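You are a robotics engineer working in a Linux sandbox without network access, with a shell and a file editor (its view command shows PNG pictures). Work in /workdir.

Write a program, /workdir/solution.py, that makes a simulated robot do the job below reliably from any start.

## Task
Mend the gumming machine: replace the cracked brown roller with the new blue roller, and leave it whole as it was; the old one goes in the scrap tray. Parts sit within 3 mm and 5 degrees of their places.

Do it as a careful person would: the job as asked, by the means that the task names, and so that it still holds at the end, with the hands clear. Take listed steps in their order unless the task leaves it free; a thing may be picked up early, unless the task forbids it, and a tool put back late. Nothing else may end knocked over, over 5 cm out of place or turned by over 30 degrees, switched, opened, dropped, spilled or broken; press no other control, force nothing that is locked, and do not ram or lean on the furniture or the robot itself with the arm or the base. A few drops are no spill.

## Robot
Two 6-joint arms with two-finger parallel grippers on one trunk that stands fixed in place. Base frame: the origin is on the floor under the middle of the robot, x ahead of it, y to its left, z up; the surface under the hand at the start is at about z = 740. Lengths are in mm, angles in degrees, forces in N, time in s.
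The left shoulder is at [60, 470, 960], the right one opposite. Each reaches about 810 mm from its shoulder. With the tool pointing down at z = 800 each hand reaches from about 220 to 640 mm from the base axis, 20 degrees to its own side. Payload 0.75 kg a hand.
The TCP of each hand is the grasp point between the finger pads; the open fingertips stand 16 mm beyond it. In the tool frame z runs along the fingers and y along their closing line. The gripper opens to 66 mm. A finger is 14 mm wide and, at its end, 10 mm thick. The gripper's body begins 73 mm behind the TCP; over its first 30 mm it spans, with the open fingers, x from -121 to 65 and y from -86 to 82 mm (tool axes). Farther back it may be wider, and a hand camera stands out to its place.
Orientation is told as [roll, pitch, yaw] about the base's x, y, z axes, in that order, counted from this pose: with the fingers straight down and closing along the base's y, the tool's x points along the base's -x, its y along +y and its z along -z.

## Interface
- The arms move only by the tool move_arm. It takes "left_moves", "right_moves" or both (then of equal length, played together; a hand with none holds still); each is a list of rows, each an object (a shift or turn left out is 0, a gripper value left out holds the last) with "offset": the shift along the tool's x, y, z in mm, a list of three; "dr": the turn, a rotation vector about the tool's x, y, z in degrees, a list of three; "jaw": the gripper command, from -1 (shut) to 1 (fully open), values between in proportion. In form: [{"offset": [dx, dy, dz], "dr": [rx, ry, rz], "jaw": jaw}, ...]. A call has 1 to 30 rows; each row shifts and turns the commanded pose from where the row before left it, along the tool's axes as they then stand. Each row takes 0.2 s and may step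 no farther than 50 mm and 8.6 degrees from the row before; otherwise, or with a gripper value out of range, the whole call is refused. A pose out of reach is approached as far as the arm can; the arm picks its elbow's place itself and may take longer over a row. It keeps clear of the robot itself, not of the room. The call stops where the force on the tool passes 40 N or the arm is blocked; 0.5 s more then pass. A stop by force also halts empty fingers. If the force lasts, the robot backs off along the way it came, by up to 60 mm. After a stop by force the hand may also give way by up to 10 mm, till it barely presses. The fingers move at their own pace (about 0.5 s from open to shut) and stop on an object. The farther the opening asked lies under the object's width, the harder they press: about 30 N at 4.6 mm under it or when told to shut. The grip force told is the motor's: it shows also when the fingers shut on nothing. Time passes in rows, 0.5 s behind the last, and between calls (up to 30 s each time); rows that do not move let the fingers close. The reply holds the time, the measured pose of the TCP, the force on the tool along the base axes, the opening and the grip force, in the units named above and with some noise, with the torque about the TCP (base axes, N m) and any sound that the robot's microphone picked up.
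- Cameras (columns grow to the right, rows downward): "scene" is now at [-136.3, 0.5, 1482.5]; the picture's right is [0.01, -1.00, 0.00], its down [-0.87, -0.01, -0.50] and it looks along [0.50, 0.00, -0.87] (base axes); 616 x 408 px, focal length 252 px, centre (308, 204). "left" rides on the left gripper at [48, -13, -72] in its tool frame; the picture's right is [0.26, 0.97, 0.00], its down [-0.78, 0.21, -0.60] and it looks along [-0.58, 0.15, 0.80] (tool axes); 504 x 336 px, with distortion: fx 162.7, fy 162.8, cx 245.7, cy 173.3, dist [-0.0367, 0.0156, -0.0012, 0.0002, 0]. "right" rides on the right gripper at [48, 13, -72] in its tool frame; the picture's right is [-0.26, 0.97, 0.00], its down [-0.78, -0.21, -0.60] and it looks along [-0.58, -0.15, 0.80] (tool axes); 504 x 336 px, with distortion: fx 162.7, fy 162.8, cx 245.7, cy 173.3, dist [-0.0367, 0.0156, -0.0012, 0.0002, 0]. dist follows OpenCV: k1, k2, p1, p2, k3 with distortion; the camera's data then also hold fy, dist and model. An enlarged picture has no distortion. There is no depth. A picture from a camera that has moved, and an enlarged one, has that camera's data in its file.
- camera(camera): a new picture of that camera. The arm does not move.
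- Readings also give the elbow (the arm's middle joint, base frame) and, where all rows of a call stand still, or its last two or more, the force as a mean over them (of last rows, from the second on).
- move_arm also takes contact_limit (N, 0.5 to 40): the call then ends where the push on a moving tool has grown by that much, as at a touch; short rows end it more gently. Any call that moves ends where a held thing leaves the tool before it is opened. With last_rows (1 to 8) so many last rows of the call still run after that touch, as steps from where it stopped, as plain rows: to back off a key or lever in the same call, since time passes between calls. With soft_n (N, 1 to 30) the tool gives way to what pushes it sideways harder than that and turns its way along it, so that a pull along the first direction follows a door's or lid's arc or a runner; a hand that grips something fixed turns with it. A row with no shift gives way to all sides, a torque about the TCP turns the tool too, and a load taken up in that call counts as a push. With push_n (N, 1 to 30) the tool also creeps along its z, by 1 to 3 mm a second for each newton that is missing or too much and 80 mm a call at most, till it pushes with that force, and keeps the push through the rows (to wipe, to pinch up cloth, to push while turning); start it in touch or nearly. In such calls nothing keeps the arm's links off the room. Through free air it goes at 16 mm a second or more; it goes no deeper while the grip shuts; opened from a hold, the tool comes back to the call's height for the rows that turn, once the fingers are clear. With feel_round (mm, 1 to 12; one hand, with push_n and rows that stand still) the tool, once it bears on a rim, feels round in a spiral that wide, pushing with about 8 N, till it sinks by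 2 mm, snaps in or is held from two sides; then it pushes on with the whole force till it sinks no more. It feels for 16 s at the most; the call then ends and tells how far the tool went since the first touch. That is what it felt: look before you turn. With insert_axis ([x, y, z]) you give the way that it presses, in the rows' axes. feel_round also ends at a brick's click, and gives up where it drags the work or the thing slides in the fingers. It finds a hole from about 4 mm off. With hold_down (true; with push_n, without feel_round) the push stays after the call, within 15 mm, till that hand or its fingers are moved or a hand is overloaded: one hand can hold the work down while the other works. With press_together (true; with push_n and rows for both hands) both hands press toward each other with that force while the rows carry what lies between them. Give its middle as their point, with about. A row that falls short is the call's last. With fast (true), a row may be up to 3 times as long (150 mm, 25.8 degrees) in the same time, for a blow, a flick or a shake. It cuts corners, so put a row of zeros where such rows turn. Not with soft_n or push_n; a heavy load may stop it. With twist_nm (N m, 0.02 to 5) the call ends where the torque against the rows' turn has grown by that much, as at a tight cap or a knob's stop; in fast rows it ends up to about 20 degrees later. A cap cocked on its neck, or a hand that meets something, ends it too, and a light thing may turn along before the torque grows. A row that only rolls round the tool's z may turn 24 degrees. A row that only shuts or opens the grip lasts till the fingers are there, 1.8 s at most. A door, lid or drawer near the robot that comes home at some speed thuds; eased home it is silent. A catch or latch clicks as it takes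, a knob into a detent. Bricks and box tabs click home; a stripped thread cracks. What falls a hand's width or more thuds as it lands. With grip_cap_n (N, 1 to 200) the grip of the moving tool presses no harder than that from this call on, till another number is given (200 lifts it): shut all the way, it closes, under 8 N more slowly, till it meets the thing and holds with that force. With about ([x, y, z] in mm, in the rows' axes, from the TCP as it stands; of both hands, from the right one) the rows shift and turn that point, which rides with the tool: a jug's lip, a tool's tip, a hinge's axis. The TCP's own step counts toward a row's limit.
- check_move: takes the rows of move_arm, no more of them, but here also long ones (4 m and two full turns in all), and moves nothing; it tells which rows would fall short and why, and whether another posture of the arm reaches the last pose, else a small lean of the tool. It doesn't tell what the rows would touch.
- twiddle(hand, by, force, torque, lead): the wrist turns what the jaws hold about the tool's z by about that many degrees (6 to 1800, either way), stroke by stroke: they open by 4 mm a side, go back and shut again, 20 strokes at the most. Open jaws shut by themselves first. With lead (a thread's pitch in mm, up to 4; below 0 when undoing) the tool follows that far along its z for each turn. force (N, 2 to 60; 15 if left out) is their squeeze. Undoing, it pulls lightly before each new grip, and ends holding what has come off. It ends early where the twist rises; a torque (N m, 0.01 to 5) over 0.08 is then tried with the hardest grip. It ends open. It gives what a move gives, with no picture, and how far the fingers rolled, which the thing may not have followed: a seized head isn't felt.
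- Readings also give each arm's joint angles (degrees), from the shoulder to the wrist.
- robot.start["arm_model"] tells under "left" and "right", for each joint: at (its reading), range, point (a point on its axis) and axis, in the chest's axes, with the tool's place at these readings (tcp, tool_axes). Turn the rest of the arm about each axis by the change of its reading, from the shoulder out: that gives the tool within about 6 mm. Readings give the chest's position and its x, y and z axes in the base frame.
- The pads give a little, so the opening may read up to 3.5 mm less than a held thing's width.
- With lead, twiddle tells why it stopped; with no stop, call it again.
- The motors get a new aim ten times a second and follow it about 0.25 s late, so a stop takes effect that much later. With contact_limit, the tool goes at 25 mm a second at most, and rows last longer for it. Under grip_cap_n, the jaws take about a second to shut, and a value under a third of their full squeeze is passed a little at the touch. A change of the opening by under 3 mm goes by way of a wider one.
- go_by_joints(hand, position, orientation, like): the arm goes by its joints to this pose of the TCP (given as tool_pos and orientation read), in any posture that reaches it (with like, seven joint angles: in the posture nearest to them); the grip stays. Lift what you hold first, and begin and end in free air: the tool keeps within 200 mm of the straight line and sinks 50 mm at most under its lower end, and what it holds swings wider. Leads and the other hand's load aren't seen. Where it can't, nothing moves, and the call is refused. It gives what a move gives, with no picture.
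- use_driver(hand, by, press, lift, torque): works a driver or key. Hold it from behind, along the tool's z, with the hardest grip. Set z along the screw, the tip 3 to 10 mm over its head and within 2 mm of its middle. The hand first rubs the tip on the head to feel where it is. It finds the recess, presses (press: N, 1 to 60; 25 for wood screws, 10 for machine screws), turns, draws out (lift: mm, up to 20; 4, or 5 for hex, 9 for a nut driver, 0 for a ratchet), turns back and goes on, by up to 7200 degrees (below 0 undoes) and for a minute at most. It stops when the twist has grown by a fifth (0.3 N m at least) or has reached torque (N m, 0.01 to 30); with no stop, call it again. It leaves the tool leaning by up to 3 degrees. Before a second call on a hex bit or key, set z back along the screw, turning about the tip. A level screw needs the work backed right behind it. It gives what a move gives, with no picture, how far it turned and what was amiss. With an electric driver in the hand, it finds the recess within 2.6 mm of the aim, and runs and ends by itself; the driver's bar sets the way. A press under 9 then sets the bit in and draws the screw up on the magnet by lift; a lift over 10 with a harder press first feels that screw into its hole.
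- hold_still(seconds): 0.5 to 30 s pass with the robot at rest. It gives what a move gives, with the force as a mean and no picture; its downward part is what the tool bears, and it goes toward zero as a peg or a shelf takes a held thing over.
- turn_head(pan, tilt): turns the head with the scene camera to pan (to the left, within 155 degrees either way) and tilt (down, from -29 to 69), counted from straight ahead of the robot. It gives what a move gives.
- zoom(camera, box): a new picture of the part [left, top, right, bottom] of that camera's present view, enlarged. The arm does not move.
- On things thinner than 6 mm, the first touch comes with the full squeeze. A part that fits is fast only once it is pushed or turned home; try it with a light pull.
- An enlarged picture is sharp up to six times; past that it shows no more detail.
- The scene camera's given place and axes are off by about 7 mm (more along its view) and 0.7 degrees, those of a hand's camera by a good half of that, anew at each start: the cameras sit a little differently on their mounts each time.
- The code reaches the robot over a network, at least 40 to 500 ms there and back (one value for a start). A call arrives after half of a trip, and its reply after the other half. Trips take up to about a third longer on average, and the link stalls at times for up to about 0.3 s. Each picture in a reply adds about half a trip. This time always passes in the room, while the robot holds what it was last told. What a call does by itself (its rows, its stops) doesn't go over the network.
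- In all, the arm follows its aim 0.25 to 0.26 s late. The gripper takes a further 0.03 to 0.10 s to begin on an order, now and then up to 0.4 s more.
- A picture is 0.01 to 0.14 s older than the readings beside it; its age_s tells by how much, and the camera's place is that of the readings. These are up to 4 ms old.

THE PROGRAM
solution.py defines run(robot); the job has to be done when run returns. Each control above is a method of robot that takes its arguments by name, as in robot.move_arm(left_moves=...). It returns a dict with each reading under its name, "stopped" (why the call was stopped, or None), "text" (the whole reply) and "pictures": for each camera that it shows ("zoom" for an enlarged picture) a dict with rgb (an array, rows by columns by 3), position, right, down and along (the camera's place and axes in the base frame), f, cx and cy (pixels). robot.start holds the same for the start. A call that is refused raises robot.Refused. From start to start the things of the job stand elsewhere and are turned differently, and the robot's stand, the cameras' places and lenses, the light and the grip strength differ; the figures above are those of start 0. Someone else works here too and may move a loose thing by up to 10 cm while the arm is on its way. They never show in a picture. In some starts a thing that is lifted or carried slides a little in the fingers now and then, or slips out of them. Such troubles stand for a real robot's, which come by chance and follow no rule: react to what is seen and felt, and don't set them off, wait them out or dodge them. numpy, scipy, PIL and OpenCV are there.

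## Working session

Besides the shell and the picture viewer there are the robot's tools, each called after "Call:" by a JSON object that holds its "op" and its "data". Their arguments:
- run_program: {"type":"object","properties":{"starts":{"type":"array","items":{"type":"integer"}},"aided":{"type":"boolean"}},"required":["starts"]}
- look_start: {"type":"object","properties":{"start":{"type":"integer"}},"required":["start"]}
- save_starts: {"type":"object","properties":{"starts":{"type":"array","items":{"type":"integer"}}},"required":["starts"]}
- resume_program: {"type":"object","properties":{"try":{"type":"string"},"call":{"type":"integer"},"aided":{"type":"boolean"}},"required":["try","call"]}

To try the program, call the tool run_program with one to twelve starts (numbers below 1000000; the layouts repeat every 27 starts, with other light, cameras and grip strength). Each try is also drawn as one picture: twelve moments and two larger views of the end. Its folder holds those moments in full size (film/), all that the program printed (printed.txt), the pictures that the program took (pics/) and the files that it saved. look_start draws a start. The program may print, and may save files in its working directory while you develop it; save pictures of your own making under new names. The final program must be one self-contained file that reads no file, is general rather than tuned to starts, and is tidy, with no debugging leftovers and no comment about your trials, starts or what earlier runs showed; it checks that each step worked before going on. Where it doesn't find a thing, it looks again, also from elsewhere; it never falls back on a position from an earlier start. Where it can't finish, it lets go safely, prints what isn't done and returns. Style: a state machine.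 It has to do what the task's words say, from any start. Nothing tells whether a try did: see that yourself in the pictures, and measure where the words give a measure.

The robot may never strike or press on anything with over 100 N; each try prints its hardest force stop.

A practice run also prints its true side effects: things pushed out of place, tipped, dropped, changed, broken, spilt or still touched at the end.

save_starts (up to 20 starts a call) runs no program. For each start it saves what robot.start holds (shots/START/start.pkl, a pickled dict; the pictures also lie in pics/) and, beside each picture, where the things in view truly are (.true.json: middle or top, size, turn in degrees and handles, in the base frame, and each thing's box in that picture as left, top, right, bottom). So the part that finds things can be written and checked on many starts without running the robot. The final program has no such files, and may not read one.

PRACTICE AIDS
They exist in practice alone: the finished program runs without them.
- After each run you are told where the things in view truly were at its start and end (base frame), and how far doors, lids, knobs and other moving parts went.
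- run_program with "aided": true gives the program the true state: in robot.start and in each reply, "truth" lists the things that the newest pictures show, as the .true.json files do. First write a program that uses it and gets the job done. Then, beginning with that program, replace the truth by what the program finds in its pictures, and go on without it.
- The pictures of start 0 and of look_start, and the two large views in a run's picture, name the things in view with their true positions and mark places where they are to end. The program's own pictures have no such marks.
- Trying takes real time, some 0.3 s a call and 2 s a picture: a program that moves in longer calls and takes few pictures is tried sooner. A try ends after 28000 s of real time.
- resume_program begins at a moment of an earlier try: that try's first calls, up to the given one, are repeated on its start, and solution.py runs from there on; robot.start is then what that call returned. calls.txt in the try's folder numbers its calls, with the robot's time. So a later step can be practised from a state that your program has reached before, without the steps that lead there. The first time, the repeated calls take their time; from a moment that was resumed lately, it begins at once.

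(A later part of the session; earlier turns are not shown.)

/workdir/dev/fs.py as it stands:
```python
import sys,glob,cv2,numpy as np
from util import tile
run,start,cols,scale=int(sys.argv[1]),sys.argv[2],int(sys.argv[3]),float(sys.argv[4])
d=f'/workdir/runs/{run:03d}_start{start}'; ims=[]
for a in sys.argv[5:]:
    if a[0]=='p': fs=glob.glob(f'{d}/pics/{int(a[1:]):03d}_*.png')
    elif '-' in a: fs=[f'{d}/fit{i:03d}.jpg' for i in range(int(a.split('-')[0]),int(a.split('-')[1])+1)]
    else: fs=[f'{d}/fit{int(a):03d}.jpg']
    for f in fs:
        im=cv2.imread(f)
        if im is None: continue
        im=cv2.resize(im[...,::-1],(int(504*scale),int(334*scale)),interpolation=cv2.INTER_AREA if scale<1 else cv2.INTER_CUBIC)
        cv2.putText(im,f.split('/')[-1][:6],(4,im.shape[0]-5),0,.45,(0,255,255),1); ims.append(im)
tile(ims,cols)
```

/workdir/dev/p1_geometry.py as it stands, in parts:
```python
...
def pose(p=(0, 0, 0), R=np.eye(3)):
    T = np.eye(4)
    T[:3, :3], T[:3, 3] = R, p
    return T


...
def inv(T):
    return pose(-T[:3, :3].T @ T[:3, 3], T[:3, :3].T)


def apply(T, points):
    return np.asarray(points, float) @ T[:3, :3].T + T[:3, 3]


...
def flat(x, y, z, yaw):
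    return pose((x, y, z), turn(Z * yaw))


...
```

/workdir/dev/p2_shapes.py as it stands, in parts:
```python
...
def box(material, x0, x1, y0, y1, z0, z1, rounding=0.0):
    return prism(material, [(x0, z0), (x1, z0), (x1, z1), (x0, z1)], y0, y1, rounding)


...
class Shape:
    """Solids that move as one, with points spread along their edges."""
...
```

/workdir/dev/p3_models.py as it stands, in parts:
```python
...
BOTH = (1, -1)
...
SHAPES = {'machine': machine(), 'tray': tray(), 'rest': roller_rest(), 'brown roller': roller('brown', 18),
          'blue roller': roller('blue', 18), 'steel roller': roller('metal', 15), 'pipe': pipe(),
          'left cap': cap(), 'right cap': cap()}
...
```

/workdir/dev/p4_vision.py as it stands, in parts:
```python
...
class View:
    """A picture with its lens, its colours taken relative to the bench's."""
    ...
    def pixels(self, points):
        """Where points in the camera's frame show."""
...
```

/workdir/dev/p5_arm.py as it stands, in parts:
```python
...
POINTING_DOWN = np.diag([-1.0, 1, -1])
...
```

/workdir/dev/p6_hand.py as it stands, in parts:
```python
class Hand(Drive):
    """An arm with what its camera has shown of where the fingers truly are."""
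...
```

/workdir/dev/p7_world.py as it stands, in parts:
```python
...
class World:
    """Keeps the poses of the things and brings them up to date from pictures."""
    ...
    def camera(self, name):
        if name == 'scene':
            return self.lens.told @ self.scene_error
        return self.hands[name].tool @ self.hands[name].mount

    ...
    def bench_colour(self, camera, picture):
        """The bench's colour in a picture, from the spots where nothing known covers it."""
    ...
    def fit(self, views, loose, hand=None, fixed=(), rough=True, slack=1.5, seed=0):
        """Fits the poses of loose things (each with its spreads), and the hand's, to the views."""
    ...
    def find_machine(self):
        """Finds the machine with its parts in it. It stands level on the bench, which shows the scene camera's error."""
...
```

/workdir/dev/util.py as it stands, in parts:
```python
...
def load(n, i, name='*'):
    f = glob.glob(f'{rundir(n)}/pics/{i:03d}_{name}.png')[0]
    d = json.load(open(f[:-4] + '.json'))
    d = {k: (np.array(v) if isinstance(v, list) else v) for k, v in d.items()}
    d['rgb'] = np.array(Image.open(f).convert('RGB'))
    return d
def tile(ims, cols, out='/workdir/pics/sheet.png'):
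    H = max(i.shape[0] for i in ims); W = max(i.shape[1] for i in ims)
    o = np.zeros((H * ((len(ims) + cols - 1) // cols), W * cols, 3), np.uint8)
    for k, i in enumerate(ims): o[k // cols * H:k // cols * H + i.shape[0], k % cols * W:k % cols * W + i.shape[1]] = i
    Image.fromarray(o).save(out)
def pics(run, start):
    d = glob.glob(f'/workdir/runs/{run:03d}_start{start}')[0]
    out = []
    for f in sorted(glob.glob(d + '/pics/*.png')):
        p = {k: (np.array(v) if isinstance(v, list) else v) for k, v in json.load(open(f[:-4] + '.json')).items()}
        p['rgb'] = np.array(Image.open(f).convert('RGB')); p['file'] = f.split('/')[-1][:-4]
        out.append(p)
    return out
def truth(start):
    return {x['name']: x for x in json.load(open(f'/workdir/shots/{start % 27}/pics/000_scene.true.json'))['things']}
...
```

Call:
{"op": "run_program", "data": {"starts": [0,1,3,4,5,6,7,8,9,10], "aided": true}}

```text
start 0: the program ran to its end; ended at 240 s after 96 calls; force stops 0; side effects: none; picture: runs/015_start0/film.png
truly, at the start (base frame, mm): new blue roller middle [527.0, 152.0, 770.0], turned -99.0 degrees; steel roller middle [552.0, -155.0, 819.0], turned -90.0 degrees; gum pipe middle [552.0, -155.0, 853.0], turned -90.0 degrees; keeper cap middle [552.0, -50.0, 874.0], turned -90.0 degrees; keeper cap middle [552.0, -260.0, 874.0], turned -90.0 degrees; cracked brown roller middle [552.0, -155.0, 786.0], turned -90.0 degrees; scrap top [560.0, -373.0, 744.0], turned -95.0 degrees; roller rest middle [601.0, 141.0, 750.0], turned -99.0 degrees; scrap tray middle [560.0, -373.0, 757.0], turned -95.0 degrees
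truly, at the end (base frame, mm): new blue roller middle [527.0, 152.0, 770.0], turned -99.0 degrees; steel roller middle [552.0, -155.0, 819.0], turned -90.0 degrees; gum pipe middle [552.0, -155.0, 853.0], turned -90.0 degrees; keeper cap middle [552.0, -50.0, 874.0], turned -90.0 degrees; keeper cap middle [552.0, -260.0, 874.0], turned -90.0 degrees; cracked brown roller middle [552.0, -155.0, 786.0], turned -90.0 degrees; scrap top [560.0, -373.0, 744.0], turned -95.0 degrees; test plate middle [477.0, -633.0, 749.0], turned -90.0 degrees
survey: not found: tray
survey: not found: tray
survey: not found: tray
survey: not found: tray
survey: not found: tray
survey: not found: tray
survey: not found: tray
survey: not found: tray
survey: not found: tray
survey: not found: tray
survey: not found: tray
survey: not found: tray
survey: not found: tray
survey: not found: tray
survey: not found: tray
survey: not found: tray
survey: not found: tray
survey: not found: tray
survey: not found: tray
survey: not found: tray
Not done: brown roller, blue roller
calls 96 cpu 159

start 1: the program ran to its end; ended at 46 s after 18 calls; force stops 0; side effects: none; picture: runs/015_start1/film.png
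truly, at the start (base frame, mm): new blue roller middle [370.0, 186.0, 759.0], turned -96.0 degrees; steel roller middle [452.0, 45.0, 819.0], turned -90.0 degrees; gum pipe middle [452.0, 45.0, 853.0], turned -90.0 degrees; keeper cap middle [452.0, 150.0, 874.0], turned -90.0 degrees; keeper cap middle [452.0, -60.0, 874.0], turned -90.0 degrees; cracked brown roller middle [452.0, 45.0, 786.0], turned -90.0 degrees; scrap top [462.0, -211.0, 744.0], turned -102.0 degrees; scrap tray middle [462.0, -211.0, 757.0], turned -102.0 degrees; roller rest middle [468.0, 353.0, 750.0], turned -96.0 degrees; test plate middle [377.0, -433.0, 749.0], turned -90.0 degrees; head clamp bar middle [502.0, -433.0, 746.0], turned -90.0 degrees
truly, at the end (base frame, mm): new blue roller middle [370.0, 186.0, 759.0], turned -96.0 degrees; steel roller middle [452.0, 45.0, 819.0], turned -90.0 degrees; gum pipe middle [452.0, 45.0, 853.0], turned -90.0 degrees; keeper cap middle [452.0, 150.0, 874.0], turned -90.0 degrees; keeper cap middle [452.0, -60.0, 874.0], turned -90.0 degrees; cracked brown roller middle [452.0, 45.0, 786.0], turned -90.0 degrees; scrap top [462.0, -211.0, 744.0], turned -102.0 degrees; test plate middle [377.0, -433.0, 749.0], turned -90.0 degrees; roller rest middle [468.0, 353.0, 750.0], turned -96.0 degrees; head clamp bar middle [502.0, -433.0, 746.0], turned -90.0 degrees
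calls 18 cpu 23

start 3: the program ran to its end; ended at 195 s after 96 calls; force stops 0; side effects: none; picture: runs/015_start3/film.png
truly, at the start (base frame, mm): new blue roller middle [400.0, 179.0, 767.0], turned 27.0 degrees; steel roller middle [452.0, -105.0, 819.0], turned -90.0 degrees; gum pipe middle [452.0, -105.0, 853.0], turned -90.0 degrees; keeper cap middle [452.0, 0.0, 874.0], turned -90.0 degrees; keeper cap middle [452.0, -210.0, 874.0], turned -90.0 degrees; cracked brown roller middle [452.0, -105.0, 786.0], turned -90.0 degrees; scrap top [442.0, -386.0, 744.0], turned -92.0 degrees; scrap tray middle [442.0, -386.0, 757.0], turned -92.0 degrees; roller rest middle [463.0, 178.0, 750.0], turned -79.0 degrees; leaflet middle [750.0, -160.0, 873.0], turned -98.0 degrees
truly, at the end (base frame, mm): new blue roller middle [400.0, 179.0, 767.0], turned 27.0 degrees; steel roller middle [452.0, -105.0, 819.0], turned -90.0 degrees; gum pipe middle [452.0, -105.0, 853.0], turned -90.0 degrees; keeper cap middle [452.0, 0.0, 874.0], turned -90.0 degrees; keeper cap middle [452.0, -210.0, 874.0], turned -90.0 degrees; cracked brown roller middle [452.0, -105.0, 786.0], turned -90.0 degrees; scrap top [442.0, -386.0, 744.0], turned -92.0 degrees; test plate middle [377.0, -583.0, 749.0], turned -90.0 degrees; scrap tray middle [442.0, -386.0, 757.0], turned -92.0 degrees; head clamp bar middle [502.0, -583.0, 746.0], turned -90.0 degrees
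survey: not found: tray
survey: not found: tray
survey: not found: tray
survey: not found: tray
survey: not found: tray
survey: not found: tray
survey: not found: tray
survey: not found: tray
survey: not found: tray
survey: not found: tray
survey: not found: tray
survey: not found: tray
survey: not found: tray
survey: not found: tray
survey: not found: tray
survey: not found: tray
survey: not found: tray
survey: not found: tray
survey: not found: tray
survey: not found: tray
Not done: brown roller, blue roller
calls 96 cpu 167

start 4: the program ran to its end; ended at 222 s after 96 calls; force stops 0; side effects: none; picture: runs/015_start4/film.png
truly, at the start (base frame, mm): new blue roller middle [360.0, 60.0, 758.0], turned 78.0 degrees; steel roller middle [452.0, -55.0, 819.0], turned -90.0 degrees; gum pipe middle [452.0, -55.0, 853.0], turned -90.0 degrees; keeper cap middle [452.0, 50.0, 874.0], turned -90.0 degrees; keeper cap middle [452.0, -160.0, 874.0], turned -90.0 degrees; cracked brown roller middle [452.0, -55.0, 786.0], turned -90.0 degrees; scrap top [552.0, -324.0, 744.0], turned -89.0 degrees; roller rest middle [423.0, 267.0, 750.0], turned -75.0 degrees; scrap tray middle [552.0, -324.0, 757.0], turned -89.0 degrees; leaflet middle [741.0, 43.0, 873.0], turned -80.0 degrees
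truly, at the end (base frame, mm): new blue roller middle [360.0, 60.0, 758.0], turned 78.0 degrees; steel roller middle [452.0, -55.0, 819.0], turned -90.0 degrees; gum pipe middle [452.0, -55.0, 853.0], turned -90.0 degrees; keeper cap middle [452.0, 50.0, 874.0], turned -90.0 degrees; keeper cap middle [452.0, -160.0, 874.0], turned -90.0 degrees; cracked brown roller middle [452.0, -55.0, 786.0], turned -90.0 degrees; scrap top [552.0, -324.0, 744.0], turned -89.0 degrees; test plate middle [377.0, -533.0, 749.0], turned -90.0 degrees; roller rest middle [423.0, 267.0, 750.0], turned -75.0 degrees; head clamp bar middle [502.0, -533.0, 746.0], turned -90.0 degrees
survey: not found: tray
survey: not found: tray
survey: not found: tray
survey: not found: tray
survey: not found: tray
survey: not found: tray
survey: not found: tray
survey: not found: tray
survey: not found: tray
survey: not found: tray
survey: not found: tray
survey: not found: tray
survey: not found: tray
survey: not found: tray
survey: not found: tray
survey: not found: tray
survey: not found: tray
survey: not found: tray
survey: not found: tray
survey: not found: tray
Not done: brown roller, blue roller
calls 96 cpu 173

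start 5: the program ran to its end; ended at 40 s after 18 calls; force stops 0; side effects: none; picture: runs/015_start5/film.png
truly, at the start (base frame, mm): new blue roller middle [327.0, 170.0, 766.0], turned 96.0 degrees; steel roller middle [452.0, -55.0, 819.0], turned -90.0 degrees; gum pipe middle [452.0, -55.0, 853.0], turned -90.0 degrees; keeper cap middle [452.0, 50.0, 874.0], turned -90.0 degrees; keeper cap middle [452.0, -160.0, 874.0], turned -90.0 degrees; cracked brown roller middle [452.0, -55.0, 786.0], turned -90.0 degrees; scrap top [506.0, -305.0, 744.0], turned -89.0 degrees; roller rest middle [399.0, 278.0, 750.0], turned -91.0 degrees; leaflet middle [688.0, 50.0, 873.0], turned -81.0 degrees; scrap tray middle [506.0, -305.0, 757.0], turned -89.0 degrees
truly, at the end (base frame, mm): new blue roller middle [327.0, 170.0, 766.0], turned 96.0 degrees; steel roller middle [452.0, -55.0, 819.0], turned -90.0 degrees; gum pipe middle [452.0, -55.0, 853.0], turned -90.0 degrees; keeper cap middle [452.0, 50.0, 874.0], turned -90.0 degrees; keeper cap middle [452.0, -160.0, 874.0], turned -90.0 degrees; cracked brown roller middle [452.0, -55.0, 786.0], turned -90.0 degrees; scrap top [506.0, -305.0, 744.0], turned -89.0 degrees; test plate middle [377.0, -533.0, 749.0], turned -90.0 degrees; roller rest middle [399.0, 278.0, 750.0], turned -91.0 degrees; head clamp bar middle [502.0, -533.0, 746.0], turned -90.0 degrees; scrap tray middle [506.0, -305.0, 757.0], turned -89.0 degrees
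calls 18 cpu 23

start 6: the program ran to its end; ended at 188 s after 96 calls; force stops 0; side effects: none; picture: runs/015_start6/film.png
truly, at the start (base frame, mm): new blue roller middle [363.0, 107.0, 758.0], turned -107.0 degrees; steel roller middle [452.0, -5.0, 819.0], turned -90.0 degrees; gum pipe middle [452.0, -5.0, 853.0], turned -90.0 degrees; keeper cap middle [452.0, 100.0, 874.0], turned -90.0 degrees; keeper cap middle [452.0, -110.0, 874.0], turned -90.0 degrees; cracked brown roller middle [452.0, -5.0, 786.0], turned -90.0 degrees; scrap top [446.0, -234.0, 744.0], turned -96.0 degrees; scrap tray middle [446.0, -234.0, 757.0], turned -96.0 degrees; roller rest middle [423.0, 299.0, 750.0], turned -83.0 degrees
truly, at the end (base frame, mm): new blue roller middle [363.0, 107.0, 758.0], turned -107.0 degrees; steel roller middle [452.0, -5.0, 819.0], turned -90.0 degrees; gum pipe middle [452.0, -5.0, 853.0], turned -90.0 degrees; keeper cap middle [452.0, 100.0, 874.0], turned -90.0 degrees; keeper cap middle [452.0, -110.0, 874.0], turned -90.0 degrees; cracked brown roller middle [452.0, -5.0, 786.0], turned -90.0 degrees; scrap top [446.0, -234.0, 744.0], turned -96.0 degrees; test plate middle [377.0, -483.0, 749.0], turned -90.0 degrees; roller rest middle [423.0, 299.0, 750.0], turned -83.0 degrees; head clamp bar middle [502.0, -483.0, 746.0], turned -90.0 degrees; scrap tray middle [446.0, -234.0, 757.0], turned -96.0 degrees; tail clamp bar middle [557.0, -505.0, 747.0], turned -90.0 degrees
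survey: not found: tray
survey: not found: tray
survey: not found: tray
survey: not found: tray
survey: not found: tray
survey: not found: tray
survey: not found: tray
survey: not found: tray
survey: not found: tray
survey: not found: tray
survey: not found: tray
survey: not found: tray
survey: not found: tray
survey: not found: tray
survey: not found: tray
survey: not found: tray
survey: not found: tray
survey: not found: tray
survey: not found: tray
survey: not found: tray
Not done: brown roller, blue roller
calls 96 cpu 163

start 7: the program ran to its end; ended at 42 s after 18 calls; force stops 0; side effects: none; picture: runs/015_start7/film.png
truly, at the start (base frame, mm): new blue roller middle [328.0, 79.0, 758.0], turned -72.0 degrees; steel roller middle [452.0, -55.0, 819.0], turned -90.0 degrees; gum pipe middle [452.0, -55.0, 853.0], turned -90.0 degrees; keeper cap middle [452.0, 50.0, 874.0], turned -90.0 degrees; keeper cap middle [452.0, -160.0, 874.0], turned -90.0 degrees; cracked brown roller middle [452.0, -55.0, 786.0], turned -90.0 degrees; scrap top [475.0, -286.0, 744.0], turned -83.0 degrees; roller rest middle [465.0, 181.0, 750.0], turned -97.0 degrees; scrap tray middle [475.0, -286.0, 757.0], turned -83.0 degrees; leaflet middle [731.0, 33.0, 873.0], turned -89.0 degrees
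truly, at the end (base frame, mm): new blue roller middle [328.0, 79.0, 758.0], turned -72.0 degrees; steel roller middle [452.0, -55.0, 819.0], turned -90.0 degrees; gum pipe middle [452.0, -55.0, 853.0], turned -90.0 degrees; keeper cap middle [452.0, 50.0, 874.0], turned -90.0 degrees; keeper cap middle [452.0, -160.0, 874.0], turned -90.0 degrees; cracked brown roller middle [452.0, -55.0, 786.0], turned -90.0 degrees; scrap top [475.0, -286.0, 744.0], turned -83.0 degrees; test plate middle [377.0, -533.0, 749.0], turned -90.0 degrees; head clamp bar middle [502.0, -533.0, 746.0], turned -90.0 degrees; scrap tray middle [475.0, -286.0, 757.0], turned -83.0 degrees
calls 18 cpu 20

start 8: the program ran to its end; ended at 40 s after 18 calls; force stops 0; side effects: none; picture: runs/015_start8/film.png
truly, at the start (base frame, mm): new blue roller middle [351.0, 90.0, 758.0], turned 107.0 degrees; steel roller middle [452.0, 45.0, 819.0], turned -90.0 degrees; gum pipe middle [452.0, 45.0, 853.0], turned -90.0 degrees; keeper cap middle [452.0, 150.0, 874.0], turned -90.0 degrees; keeper cap middle [452.0, -60.0, 874.0], turned -90.0 degrees; cracked brown roller middle [452.0, 45.0, 786.0], turned -90.0 degrees; scrap top [416.0, -224.0, 744.0], turned -92.0 degrees; scrap tray middle [416.0, -224.0, 757.0], turned -92.0 degrees; roller rest middle [437.0, 373.0, 750.0], turned -80.0 degrees
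truly, at the end (base frame, mm): new blue roller middle [351.0, 90.0, 758.0], turned 107.0 degrees; steel roller middle [452.0, 45.0, 819.0], turned -90.0 degrees; gum pipe middle [452.0, 45.0, 853.0], turned -90.0 degrees; keeper cap middle [452.0, 150.0, 874.0], turned -90.0 degrees; keeper cap middle [452.0, -60.0, 874.0], turned -90.0 degrees; cracked brown roller middle [452.0, 45.0, 786.0], turned -90.0 degrees; scrap top [416.0, -224.0, 744.0], turned -92.0 degrees; test plate middle [377.0, -433.0, 749.0], turned -90.0 degrees; roller rest middle [437.0, 373.0, 750.0], turned -80.0 degrees; head clamp bar middle [502.0, -433.0, 746.0], turned -90.0 degrees; scrap tray middle [416.0, -224.0, 757.0], turned -92.0 degrees; tail clamp bar middle [557.0, -455.0, 747.0], turned -90.0 degrees
calls 18 cpu 20

start 9: the program ran to its end; ended at 42 s after 18 calls; force stops 0; side effects: none; picture: runs/015_start9/film.png
truly, at the start (base frame, mm): new blue roller middle [425.0, 198.0, 767.0], turned -18.0 degrees; steel roller middle [452.0, -55.0, 819.0], turned -90.0 degrees; gum pipe middle [452.0, -55.0, 853.0], turned -90.0 degrees; keeper cap middle [452.0, 50.0, 874.0], turned -90.0 degrees; keeper cap middle [452.0, -160.0, 874.0], turned -90.0 degrees; cracked brown roller middle [452.0, -55.0, 786.0], turned -90.0 degrees; scrap top [517.0, -299.0, 744.0], turned -107.0 degrees; roller rest middle [446.0, 228.0, 750.0], turned -108.0 degrees; scrap tray middle [517.0, -299.0, 757.0], turned -107.0 degrees; leaflet middle [756.0, 42.0, 873.0], turned -92.0 degrees; test plate middle [377.0, -533.0, 749.0], turned -90.0 degrees
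truly, at the end (base frame, mm): new blue roller middle [425.0, 198.0, 767.0], turned -18.0 degrees; steel roller middle [452.0, -55.0, 819.0], turned -90.0 degrees; gum pipe middle [452.0, -55.0, 853.0], turned -90.0 degrees; keeper cap middle [452.0, 50.0, 874.0], turned -90.0 degrees; keeper cap middle [452.0, -160.0, 874.0], turned -90.0 degrees; cracked brown roller middle [452.0, -55.0, 786.0], turned -90.0 degrees; scrap top [517.0, -299.0, 744.0], turned -107.0 degrees; test plate middle [377.0, -533.0, 749.0], turned -90.0 degrees; head clamp bar middle [502.0, -533.0, 746.0], turned -90.0 degrees; roller rest middle [446.0, 228.0, 750.0], turned -108.0 degrees; scrap tray middle [517.0, -299.0, 757.0], turned -107.0 degrees
calls 18 cpu 25

start 10: the program ran to its end; ended at 187 s after 96 calls; force stops 0; side effects: none; picture: runs/015_start10/film.png
truly, at the start (base frame, mm): new blue roller middle [397.0, 302.0, 767.0], turned -15.0 degrees; steel roller middle [452.0, -5.0, 819.0], turned -90.0 degrees; gum pipe middle [452.0, -5.0, 853.0], turned -90.0 degrees; keeper cap middle [452.0, 100.0, 874.0], turned -90.0 degrees; keeper cap middle [452.0, -110.0, 874.0], turned -90.0 degrees; cracked brown roller middle [452.0, -5.0, 786.0], turned -90.0 degrees; scrap top [492.0, -292.0, 744.0], turned -87.0 degrees; roller rest middle [433.0, 293.0, 750.0], turned -112.0 degrees; scrap tray middle [492.0, -292.0, 757.0], turned -87.0 degrees; leaflet middle [695.0, 55.0, 873.0], turned -92.0 degrees
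truly, at the end (base frame, mm): new blue roller middle [397.0, 302.0, 767.0], turned -15.0 degrees; steel roller middle [452.0, -5.0, 819.0], turned -90.0 degrees; gum pipe middle [452.0, -5.0, 853.0], turned -90.0 degrees; keeper cap middle [452.0, 100.0, 874.0], turned -90.0 degrees; keeper cap middle [452.0, -110.0, 874.0], turned -90.0 degrees; cracked brown roller middle [452.0, -5.0, 786.0], turned -90.0 degrees; scrap top [492.0, -292.0, 744.0], turned -87.0 degrees; test plate middle [377.0, -483.0, 749.0], turned -90.0 degrees; roller rest middle [433.0, 293.0, 750.0], turned -112.0 degrees; head clamp bar middle [502.0, -483.0, 746.0], turned -90.0 degrees; scrap tray middle [492.0, -292.0, 757.0], turned -87.0 degrees; tail clamp bar middle [557.0, -505.0, 747.0], turned -90.0 degrees
survey: not found: tray
survey: not found: tray
survey: not found: tray
survey: not found: tray
survey: not found: tray
survey: not found: tray
survey: not found: tray
survey: not found: tray
survey: not found: tray
survey: not found: tray
survey: not found: tray
survey: not found: tray
survey: not found: tray
survey: not found: tray
survey: not found: tray
survey: not found: tray
survey: not found: tray
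survey: not found: tray
survey: not found: tray
survey: not found: tray
Not done: brown roller, blue roller
calls 96 cpu 159
```

```bash
cd /workdir; for s in 0 3 4 6 10 1 5 7 8 9; do echo "== $s"; grep -E "fit|pose|move|SETBACK" runs/015_start$s/log.txt | head -14 | grep -E "tray|rest|blue|move" | grep -v "machine sc" | cut -c1-150; done; cd dev; python - <<'E'
import cv2,re
from util import tile
ims=[]
for s in (0,3,4,6,10,1):
    for l in open(f'/workdir/runs/015_start{s}/log.txt'):
        m=re.search(r'fit \[(\d+)\] tray',l)
        if m:
            ims.append(cv2.imread(f'/workdir/runs/015_start{s}/fit{int(m.group(1)):03d}.jpg')[...,::-1]); break
tile(ims,3)
E
```

```text
== 0
16   fit [5] tray sc 0.39 tra0.39/275 x [-0.8 12.2  2.9]  0.5s
16   fit [6] tray sc 0.39 tra0.39/275 x [-0.8 12.2  2.9]  0.6s
17   fit [7] tray sc 0.31 tra0.31/288 x [-9.8  3.2 -4.6]  0.5s
17   fit [8] tray sc 0.31 tra0.31/288 x [-9.8  3.2 -4.6]  0.5s
18   fit [9] tray sc 0.25 tra0.25/298 x [-12.4 -25.4  -3.5]  0.4s
18   fit [10] tray sc 0.22 tra0.23/297 x [-12.7 -26.3  -4.5]  0.4s
19   fit [11] rest sc 0.53 res0.53/417 x [-1.   0.4  6.1]  0.7s
20   fit [12] blue roller sc 0.69 blu0.70/114 x [-0.7 -3.3 -1.5  0.5 -0.8] err[ 8.4  1.5 -9.5  0.8] 0.7s
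20   fit [13] blue roller sc 0.72 blu0.73/118 x [-0.3 -0.9 -0.1 -0.  -0.1] err[-4.3 -1.3  4.5 -1.7] 0.7s
== 3
16   fit [5] tray sc 0.48 tra0.49/305 x [  0.1 -14.   -2.2] err[-3.6  2.2  0.2] 0.6s
16   fit [6] tray sc 0.48 tra0.48/305 x [  0.1 -14.   -2.2] err[-3.6  2.2  0.2] 0.6s
17   fit [7] tray sc 0.35 tra0.35/298 x [-13.1   5.9  -2.2] err[-37.7   3.2   0.2] 0.5s
17   fit [8] tray sc 0.35 tra0.35/298 x [-13.1   5.9  -2.2] err[-37.7   3.2   0.2] 0.5s
18   fit [9] tray sc 0.32 tra0.32/311 x [  1.6 -25.2  -2.2] err[33.2  1.1  0.3] 0.6s
18   fit [10] tray sc 0.32 tra0.32/311 x [  1.6 -26.2  -2.2] err[32.2  1.1  0.3] 0.4s
19   fit [11] rest sc 0.86 res0.86/369 x [-2.   4.3  3.1]  0.5s
20   fit [12] blue roller sc 0.81 blu0.82/135 x [ 5.5 -1.5  0.8  1.3 -3.3] err[ 1.3  1.6 -4.2  0.1] 0.6s
20   fit [13] blue roller sc 0.81 blu0.82/136 x [-0.  -0.1  0.   0.4  0.1] err[-1.1  0.8 -0.7  0.1] 0.5s
== 4
16   fit [5] tray sc 0.46 tra0.47/309 x [  1.5 -11.5   1.5]  0.5s
16   fit [6] tray sc 0.46 tra0.46/309 x [  1.5 -11.5   1.5]  0.5s
17   fit [7] tray sc 0.33 tra0.33/302 x [-3.5  5.3  1.5]  0.5s
17   fit [8] tray sc 0.33 tra0.33/302 x [-3.5  5.3  1.5]  0.6s
18   fit [9] tray sc 0.24 tra0.24/308 x [-10.1 -27.3  -6. ]  0.4s
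18   fit [10] tray sc 0.24 tra0.24/307 x [ -9.8 -24.5  -6. ]  0.5s
19   fit [11] rest sc 0.93 res0.94/361 x [3.3 4.1 0.7] err[ -0.1   1.3 -10.    0.2] 0.6s
20   fit [12] blue roller sc 0.85 blu0.87/114 x [ 0.3  1.2 -4.2 -0.3  3.3] err[-0.5  1.2 -0.2 -0.2] 0.6s
20   fit [13] blue roller sc 0.87 blu0.89/113 x [ 0.  -0.3 -0.1  0.   0. ] err[-0.7  0.8 -0.1 -0. ] 0.5s
== 6
16   fit [5] tray sc 0.36 tra0.37/290 x [-3.  11.8  1.8] err[-2.6  2.  -0.1] 0.5s
16   fit [6] tray sc 0.36 tra0.37/290 x [-3.  11.8  1.8] err[-2.6  2.  -0.1] 0.5s
17   fit [7] tray sc 0.24 tra0.24/282 x [ 3.1 -6.9  1.8] err[-37.3   5.7  -0.1] 0.5s
17   fit [8] tray sc 0.24 tra0.24/282 x [ 3.1 -6.9  1.8] err[-37.3   5.7  -0.1] 0.6s
18   fit [9] tray sc 0.25 tra0.25/308 x [ -6.  -22.4  -4.9] err[35.1 -2.9  0.8] 0.5s
18   fit [10] tray sc 0.26 tra0.26/305 x [ -5.4 -15.1  -4.9] err[42.4 -3.6  0.8] 0.5s
19   fit [11] rest sc 0.74 res0.75/421 x [ 5.9  0.4 -0.2] err[ -0.1  -0.3 -10.   -0.1] 0.6s
20   fit [12] blue roller sc 0.88 blu0.90/125 x [ 0.8  1.4 -5.2 -0.1 -1.5] err[-0.   0.  -1.2  0.1] 0.5s
20   fit [13] blue roller sc 0.91 blu0.92/125 x [ 0.  -0.1 -0.1 -0.  -0. ] err[-0.8 -0.3 -0.1  0.1] 0.5s
== 10
16   fit [5] tray sc 0.47 tra0.48/307 x [ 3.6 -8.   2.7] err[-3.7  1.6  0. ] 0.5s
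16   fit [6] tray sc 0.47 tra0.48/307 x [ 3.6 -8.   2.7] err[-3.7  1.6  0. ] 0.5s
17   fit [7] tray sc 0.34 tra0.34/299 x [-0.7  4.7  2.7] err[-39.   -0.3   0. ] 0.6s
17   fit [8] tray sc 0.34 tra0.34/299 x [-0.7  4.7  2.7] err[-39.   -0.3   0. ] 0.5s
18   fit [9] tray sc 0.47 tra0.48/291 x [-46.5  -1.9 -12.3] err[-3.6  1.6  0. ] 0.4s
18   fit [10] tray sc 0.47 tra0.48/291 x [-46.5  -1.9 -12.3] err[-3.6  1.6  0. ] 0.5s
19   fit [11] rest sc 0.89 res0.90/427 x [ 1.6 11.3 -0.3] err[ -0.4  -0.2 -10.   -0.4] 0.5s
20   fit [12] blue roller sc 0.80 blu0.82/129 x [ 2.7  3.2 -1.  -0.6 -1.3] err[ 3.3  2.2 -6.  -0.9] 0.5s
20   fit [13] blue roller sc 0.79 blu0.80/130 x [-0.  -0.  -0.   0.1  0. ] err[ 0.3  0.2 -1.5 -0.5] 0.5s
== 1
16   fit [5] tray sc 0.65 tra0.66/287 x [ 1.3 15.7 -4.8]  0.5s
17   fit [6] rest sc 0.89 res0.89/442 x [-0.5  3.4  1.6] err[ -0.4  -0.  -10.    0.2] 0.6s
18   fit [7] blue roller sc 0.87 blu0.88/123 x [ 4.  -0.8 -2.9  0.1  0.5] err[-0.3  0.1  0.1 -0.9] 0.5s
18   fit [8] blue roller sc 0.87 blu0.89/124 x [-0.  -0.   0.   0.2  0.1] err[ 0.4  0.4 -1.  -0.8] 0.5s
== 5
16   fit [5] tray sc 0.51 tra0.51/306 x [ -5.5 -12.1   0.4] err[-3.1  0.2 -0.9] 0.6s
17   fit [6] rest sc 0.72 res0.73/446 x [ 0.7 -6.8 -0.4] err[  0.1  -0.5 -10.    0.3] 0.6s
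18   fit [7] blue roller sc 0.81 blu0.82/136 x [-3.9  0.3  3.2  4.1  5.3] err[ 0.9  1.1 -0.8 -1. ] 0.6s
18   fit [8] blue roller sc 0.85 blu0.86/133 x [-0.   0.2 -0.  -0.  -0. ] err[0.3 0.6 0.3 0. ] 0.6s
== 7
16   fit [5] tray sc 0.50 tra0.51/297 x [ -3.7 -12.6  -0.9] err[-3.8  1.7  0.1] 0.6s
17   fit [6] rest sc 0.87 res0.88/432 x [ 1.6  6.6 -0.3]  0.6s
18   fit [7] blue roller sc 0.84 blu0.85/139 x [ 0.7  0.7 -1.6 -0.6  1.9] err[-2.3  0.3  2.4 -0.6] 0.5s
18   fit [8] blue roller sc 0.82 blu0.83/139 x [-0.  0.  0.  0.  0.] err[-0.8  0.4  0.  -0.3] 0.5s
== 8
16   fit [5] tray sc 0.59 tra0.59/301 x [ -3.9 -14.2  -3.1] err[-3.4 -0.2 -0.2] 0.6s
17   fit [6] rest sc 0.87 res0.87/424 x [3.4 6.8 1.4] err[  0.2   0.6 -10.   -0.1] 0.6s
18   fit [7] blue roller sc 0.83 blu0.84/138 x [ 5.2 -0.6 -1.1 -0.7  0. ] err[-2.3 -0.3  2.9 -1. ] 0.6s
18   fit [8] blue roller sc 0.80 blu0.81/138 x [-0.  -0.1  0.1  0.   0. ] err[-0.3 -0.3  0.1 -0.5] 0.5s
== 9
16   fit [5] tray sc 0.50 tra0.51/285 x [ 3.9 14.4 -2.3] err[-3.8 -0.3  0. ] 0.5s
17   fit [6] rest sc 0.82 res0.83/419 x [ 7.5 -2.   4.1] err[ -0.1   0.1 -10.   -0.1] 0.6s
18   fit [7] blue roller sc 0.83 blu0.85/128 x [ 0.9  7.7  0.6 -1.2 -4.1] err[ 1.6  1.6 -4.4 -0.8] 0.6s
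18   fit [8] blue roller sc 0.83 blu0.84/130 x [-0.   0.1  0.  -0.3 -0.1] err[-1.   0.6 -0.7 -0.5] 0.7s
```

View /workdir/pics/sheet.png

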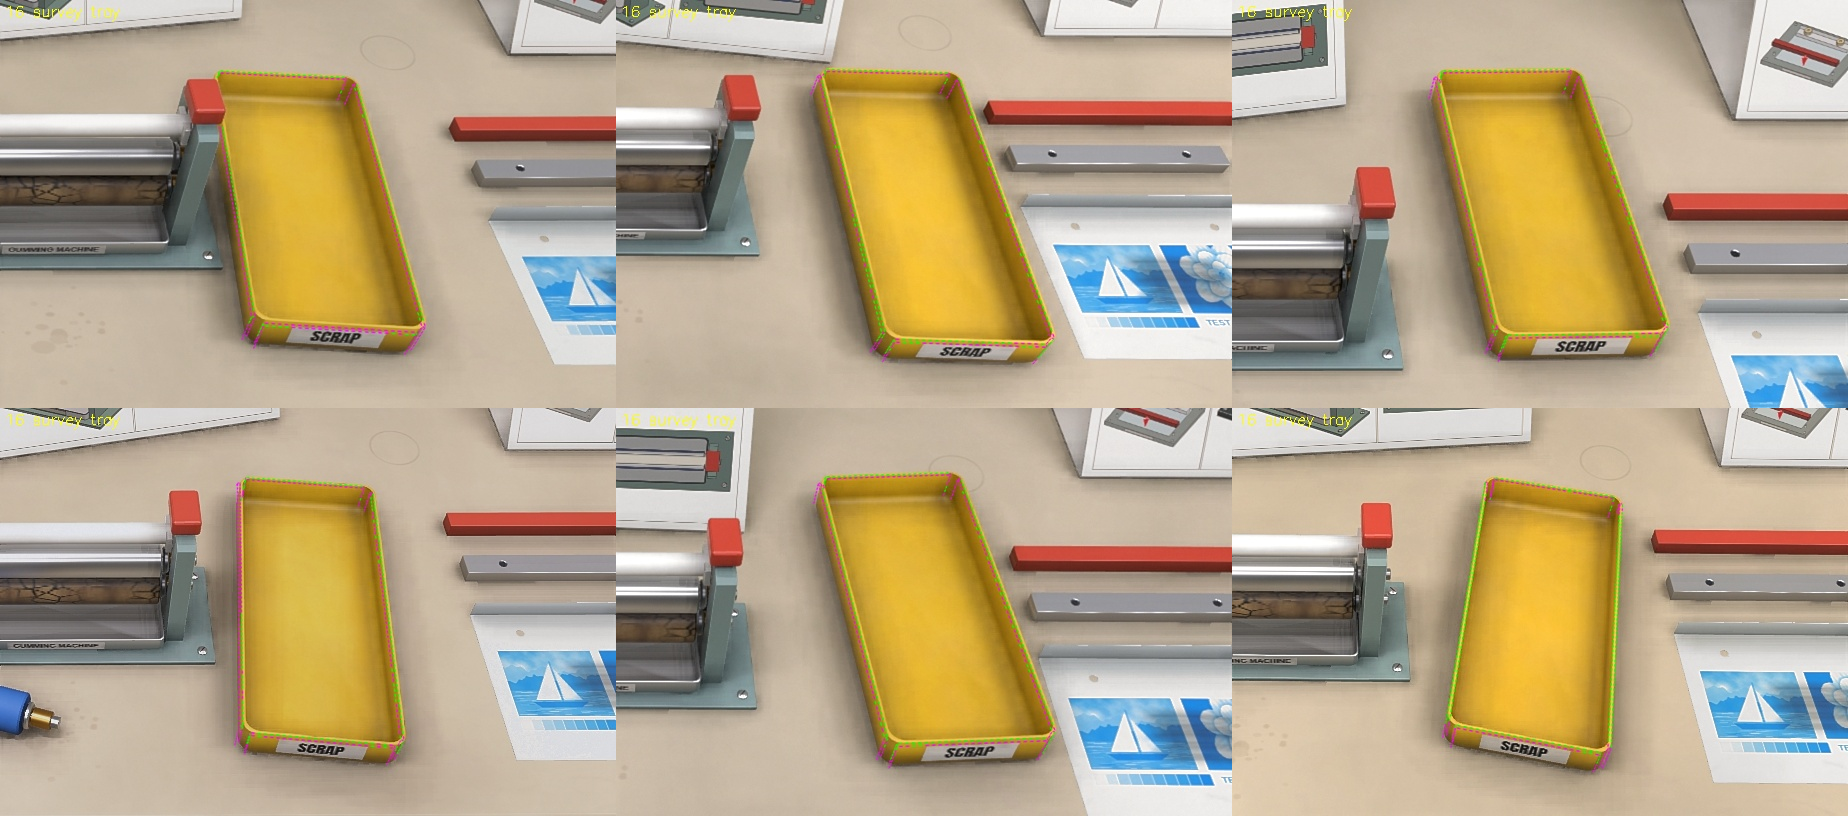

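```bash
cd /workdir/dev; ls ../runs/015_start0/pics | grep png | head -14; python - <<'E'
from util import truth
import json
for s in range(20):
    t=truth(s); print(s,[ (t[k]['size']) for k in ('scrap tray','scrap','roller rest') if k in t], end=' | ')
E
cat > off2.py <<'E'
import sys,pickle,glob,numpy as np,cv2
from util import *
for f in ('p1_geometry','p2_shapes','p3_models','p4_vision','p5_arm','p6_hand','p7_world','p8_plan'): exec(open(f'/workdir/dev/{f}.py').read(),globals())
np.set_printoptions(precision=1,suppress=True,linewidth=200)
class Fake:
    def __init__(s,start): s.start=pickle.load(open(f'/workdir/shots/{start%27}/start.pkl','rb')); s.queue=[]
    def zoom(s,**k): return {'pictures':{'zoom':s.queue.pop(0)}}
def world_of(run,start):
    "World with machine found, from the first pictures of a run"
    P=pics(run,start); r=Fake(start); hands={s:Hand(r,s) for s in ('left','right')}
    for h in hands.values(): h.read=pose((240,-h.sign*470,1060),POINTING_DOWN)
    W=World(r,hands); i=[k for k,p in enumerate(P) if 'scene' in p['file']][-1]
    W.lens=View(P[i],'scene',1); r.queue=P[i+1:i+3]
    assert W.find_machine()
    return W,P
def view_of(W,p,cam='scene'): return View(p,cam,W.bench_colour(cam,p))
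E
python - <<'E'
exec(open('off2.py').read())
W,P=world_of(15,0); print([p['file'] for p in P[:16]]); print(W.poses['machine'][:3,3])
E
```

```text
000_left.png
000_right.png
000_scene.png
005_scene.png
006_zoom.png
007_zoom.png
010_zoom.png
011_zoom.png
015_zoom.png
016_zoom.png
020_zoom.png
021_zoom.png
022_zoom.png
023_zoom.png
0 [[130.0, 290.0, 35.0], [124.0, 284.0], [170.0, 230.0, 21.0]] | 1 [[130.0, 290.0, 35.0], [124.0, 284.0], [170.0, 230.0, 21.0]] | 2 [[130.0, 290.0, 35.0], [124.0, 284.0], [170.0, 230.0, 21.0]] | 3 [[130.0, 290.0, 35.0], [124.0, 284.0], [170.0, 230.0, 21.0]] | 4 [[130.0, 290.0, 35.0], [124.0, 284.0], [170.0, 230.0, 21.0]] | 5 [[130.0, 290.0, 35.0], [124.0, 284.0], [170.0, 230.0, 21.0]] | 6 [[130.0, 290.0, 35.0], [124.0, 284.0], [170.0, 230.0, 21.0]] | 7 [[130.0, 290.0, 35.0], [124.0, 284.0], [170.0, 230.0, 21.0]] | 8 [[130.0, 290.0, 35.0], [124.0, 284.0], [170.0, 230.0, 21.0]] | 9 [[130.0, 290.0, 35.0], [124.0, 284.0], [170.0, 230.0, 21.0]] | 10 [[130.0, 290.0, 35.0], [124.0, 284.0], [170.0, 230.0, 21.0]] | 11 [[130.0, 290.0, 35.0], [124.0, 284.0], [170.0, 230.0, 21.0]] | 12 [[130.0, 290.0, 35.0], [124.0, 284.0], [170.0, 230.0, 21.0]] | 13 [[130.0, 290.0, 35.0], [124.0, 284.0], [170.0, 230.0, 21.0]] | 14 [[130.0, 290.0, 35.0], [124.0, 284.0], [170.0, 230.0, 21.0]] | 15 [[130.0, 290.0, 35.0], [124.0, 284.0], [170.0, 230.0, 21.0]] | 16 [[130.0, 290.0, 35.0], [124.0, 284.0], [170.0, 230.0, 21.0]] | 17 [[130.0, 290.0, 35.0], [124.0, 284.0], [170.0, 230.0, 21.0]] | 18 [[130.0, 290.0, 35.0], [124.0, 284.0], [170.0, 230.0, 21.0]] | 19 [[130.0, 290.0, 35.0], [124.0, 284.0], [170.0, 230.0, 21.0]] | ['000_left', '000_right', '000_scene', '005_scene', '006_zoom', '007_zoom', '010_zoom', '011_zoom', '015_zoom', '016_zoom', '020_zoom', '021_zoom', '022_zoom',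 '023_zoom', '025_zoom', '026_zoom']
[ 555.2 -163.7  740. ]
```

```bash
cd /workdir/dev; cat > a21.py <<'E'
exec(open('off2.py').read())
ims=[]
data=[]
for s in (0,1,3,4,5,6,7,8,9,10):
    W,P=world_of(15,s); t=truth(s); v=view_of(W,P[11]); M=W.poses['machine']; c=np.array(t['steel roller']['centre'])-[0,0,79]
    T=M@flat(*(np.array(t['scrap tray']['centre'])-c)[:2],0,t['scrap tray']['yaw'])
    data.append((W,v,T))
    im=np.clip(v.rgb*[200,185,165],0,255).astype(np.uint8); im=cv2.resize(im,None,fx=2,fy=2,interpolation=cv2.INTER_CUBIC)
    for z,col in ((35,(255,0,255)),(0,(0,0,255))):
        px=v.pixels(apply(inv(W.camera('scene'))@T,np.array([(65,145,z),(65,-145,z),(-65,-145,z),(-65,145,z)])))
        cv2.polylines(im,[np.rint(((px+.5)*2-.5)*16).astype(np.int32)],True,col,1,cv2.LINE_AA,4)
    ims.append(im[80:780,330:950])
tile([ims[i] for i in (1,2,5)],3)
E
python a21.py
```

```text
(no output)
```

View /workdir/pics/sheet.png

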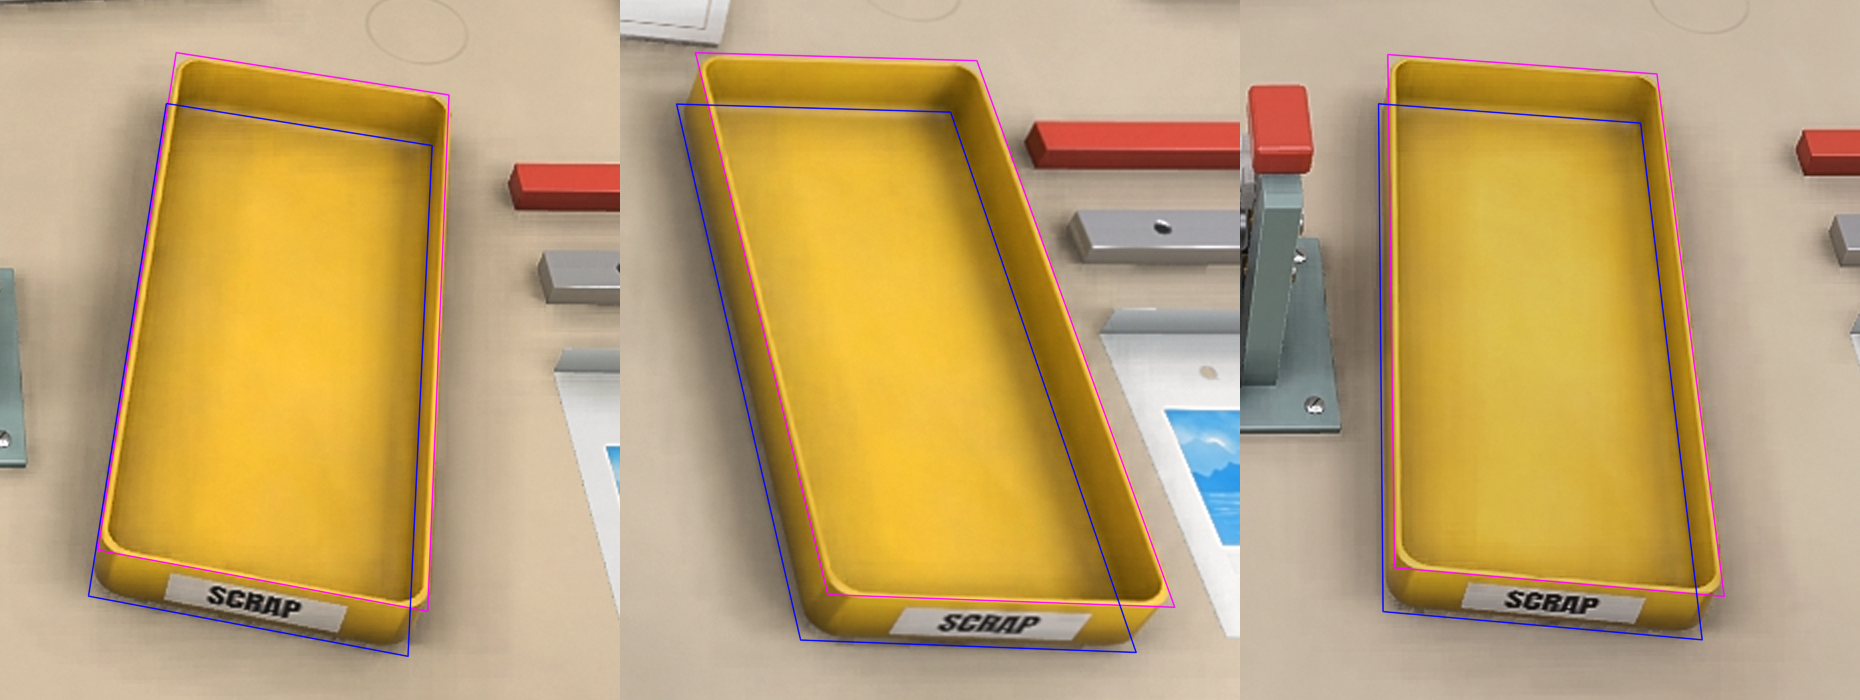

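```bash
cd /workdir/dev; cat >> a21.py <<'E'
def tray2(w,l,h,t=3):
    solids = [box('yellow', -w+2, w-2, -l+2, l-2, 0, 4)]
    solids[0].edges = []
    for side in BOTH:
        solids += [box('yellow', side * (w-t), side * w, 10-l, l-10, 0, h), box('yellow', 10-w, w-10, side * (l-t), side * l, 0, h)]
    for s in solids[1:]: s.edges=[e for e in s.edges if np.linalg.norm(e[0]-e[1])>50]
    return Shape(solids)
for dims in ((63.5,143.5,34),(63.5,143.5,33),(64,144,33),(63,143,34),(63.5,143.5,35),(64,144,34)):
    SHAPES['tray']=tray2(*dims); o=[]
    for W,v,T in data:
        W.poses['tray']=T; f=W.fit([v],{'tray':(3,3,0,0,0,2)},rough=False); o.append([f.support['tray']*100,*(f.frames['tray']-T)[:2,3]])
    o=np.array(o); print(dims,o[:,0].astype(int),o[:,1:].mean(0),o[:,1:].std(0))
E
python a21.py
```

```text
(63.5, 143.5, 34) [51 79 58 48 51 50 59 56 64 48] [-1.4 -0.8] [0.6 1.3]
(63.5, 143.5, 33) [50 73 59 58 52 46 59 50 66 47] [-0.3 -0.8] [0.7 1.3]
(64, 144, 33) [50 79 56 58 49 60 59 59 70 51] [-0.7 -0.9] [0.6 1.4]
(63, 143, 34) [44 63 45 38 43 63 47 58 64 46] [-0.6 -0.5] [0.6 0.5]
(63.5, 143.5, 35) [52 64 56 57 49 52 59 57 65 50] [-2.4 -0.4] [0.6 1.3]
(64, 144, 34) [51 78 55 57 59 57 59 59 68 50] [-1.7 -0.2] [0.6 1.2]
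```

```bash
cd /workdir/dev; sed -i 's/if np.linalg.norm(e\[0\]-e\[1\])>50\]/if np.linalg.norm(e[0]-e[1])>50 and (abs(e[0][0])>w-.1 or abs(e[0][1])>l-.1)]/' a21.py; python a21.py
```

```text
(63.5, 143.5, 34) [53 74 61 63 69 57 63 76 79 67] [-1.4 -1.3] [0.6 0.9]
(63.5, 143.5, 33) [56 82 66 61 71 60 66 80 87 64] [-0.3 -1.5] [0.6 1.2]
(64, 144, 33) [54 82 62 61 67 73 62 76 83 71] [-0.5 -1.5] [0.7 1.2]
(63, 143, 34) [59 76 68 57 60 82 68 81 85 70] [-0.6 -0.7] [0.6 0.6]
(63.5, 143.5, 35) [54 72 61 59 68 65 63 76 79 69] [-2.3 -0.9] [0.6 1. ]
(64, 144, 34) [54 80 60 55 62 75 61 77 76 70] [-1.4 -0.9] [0.9 1.4]
```

```bash
cd /workdir/dev; python fs.py 14 2 2 1.8 598 602 626 627
```

```text
(no output)
```

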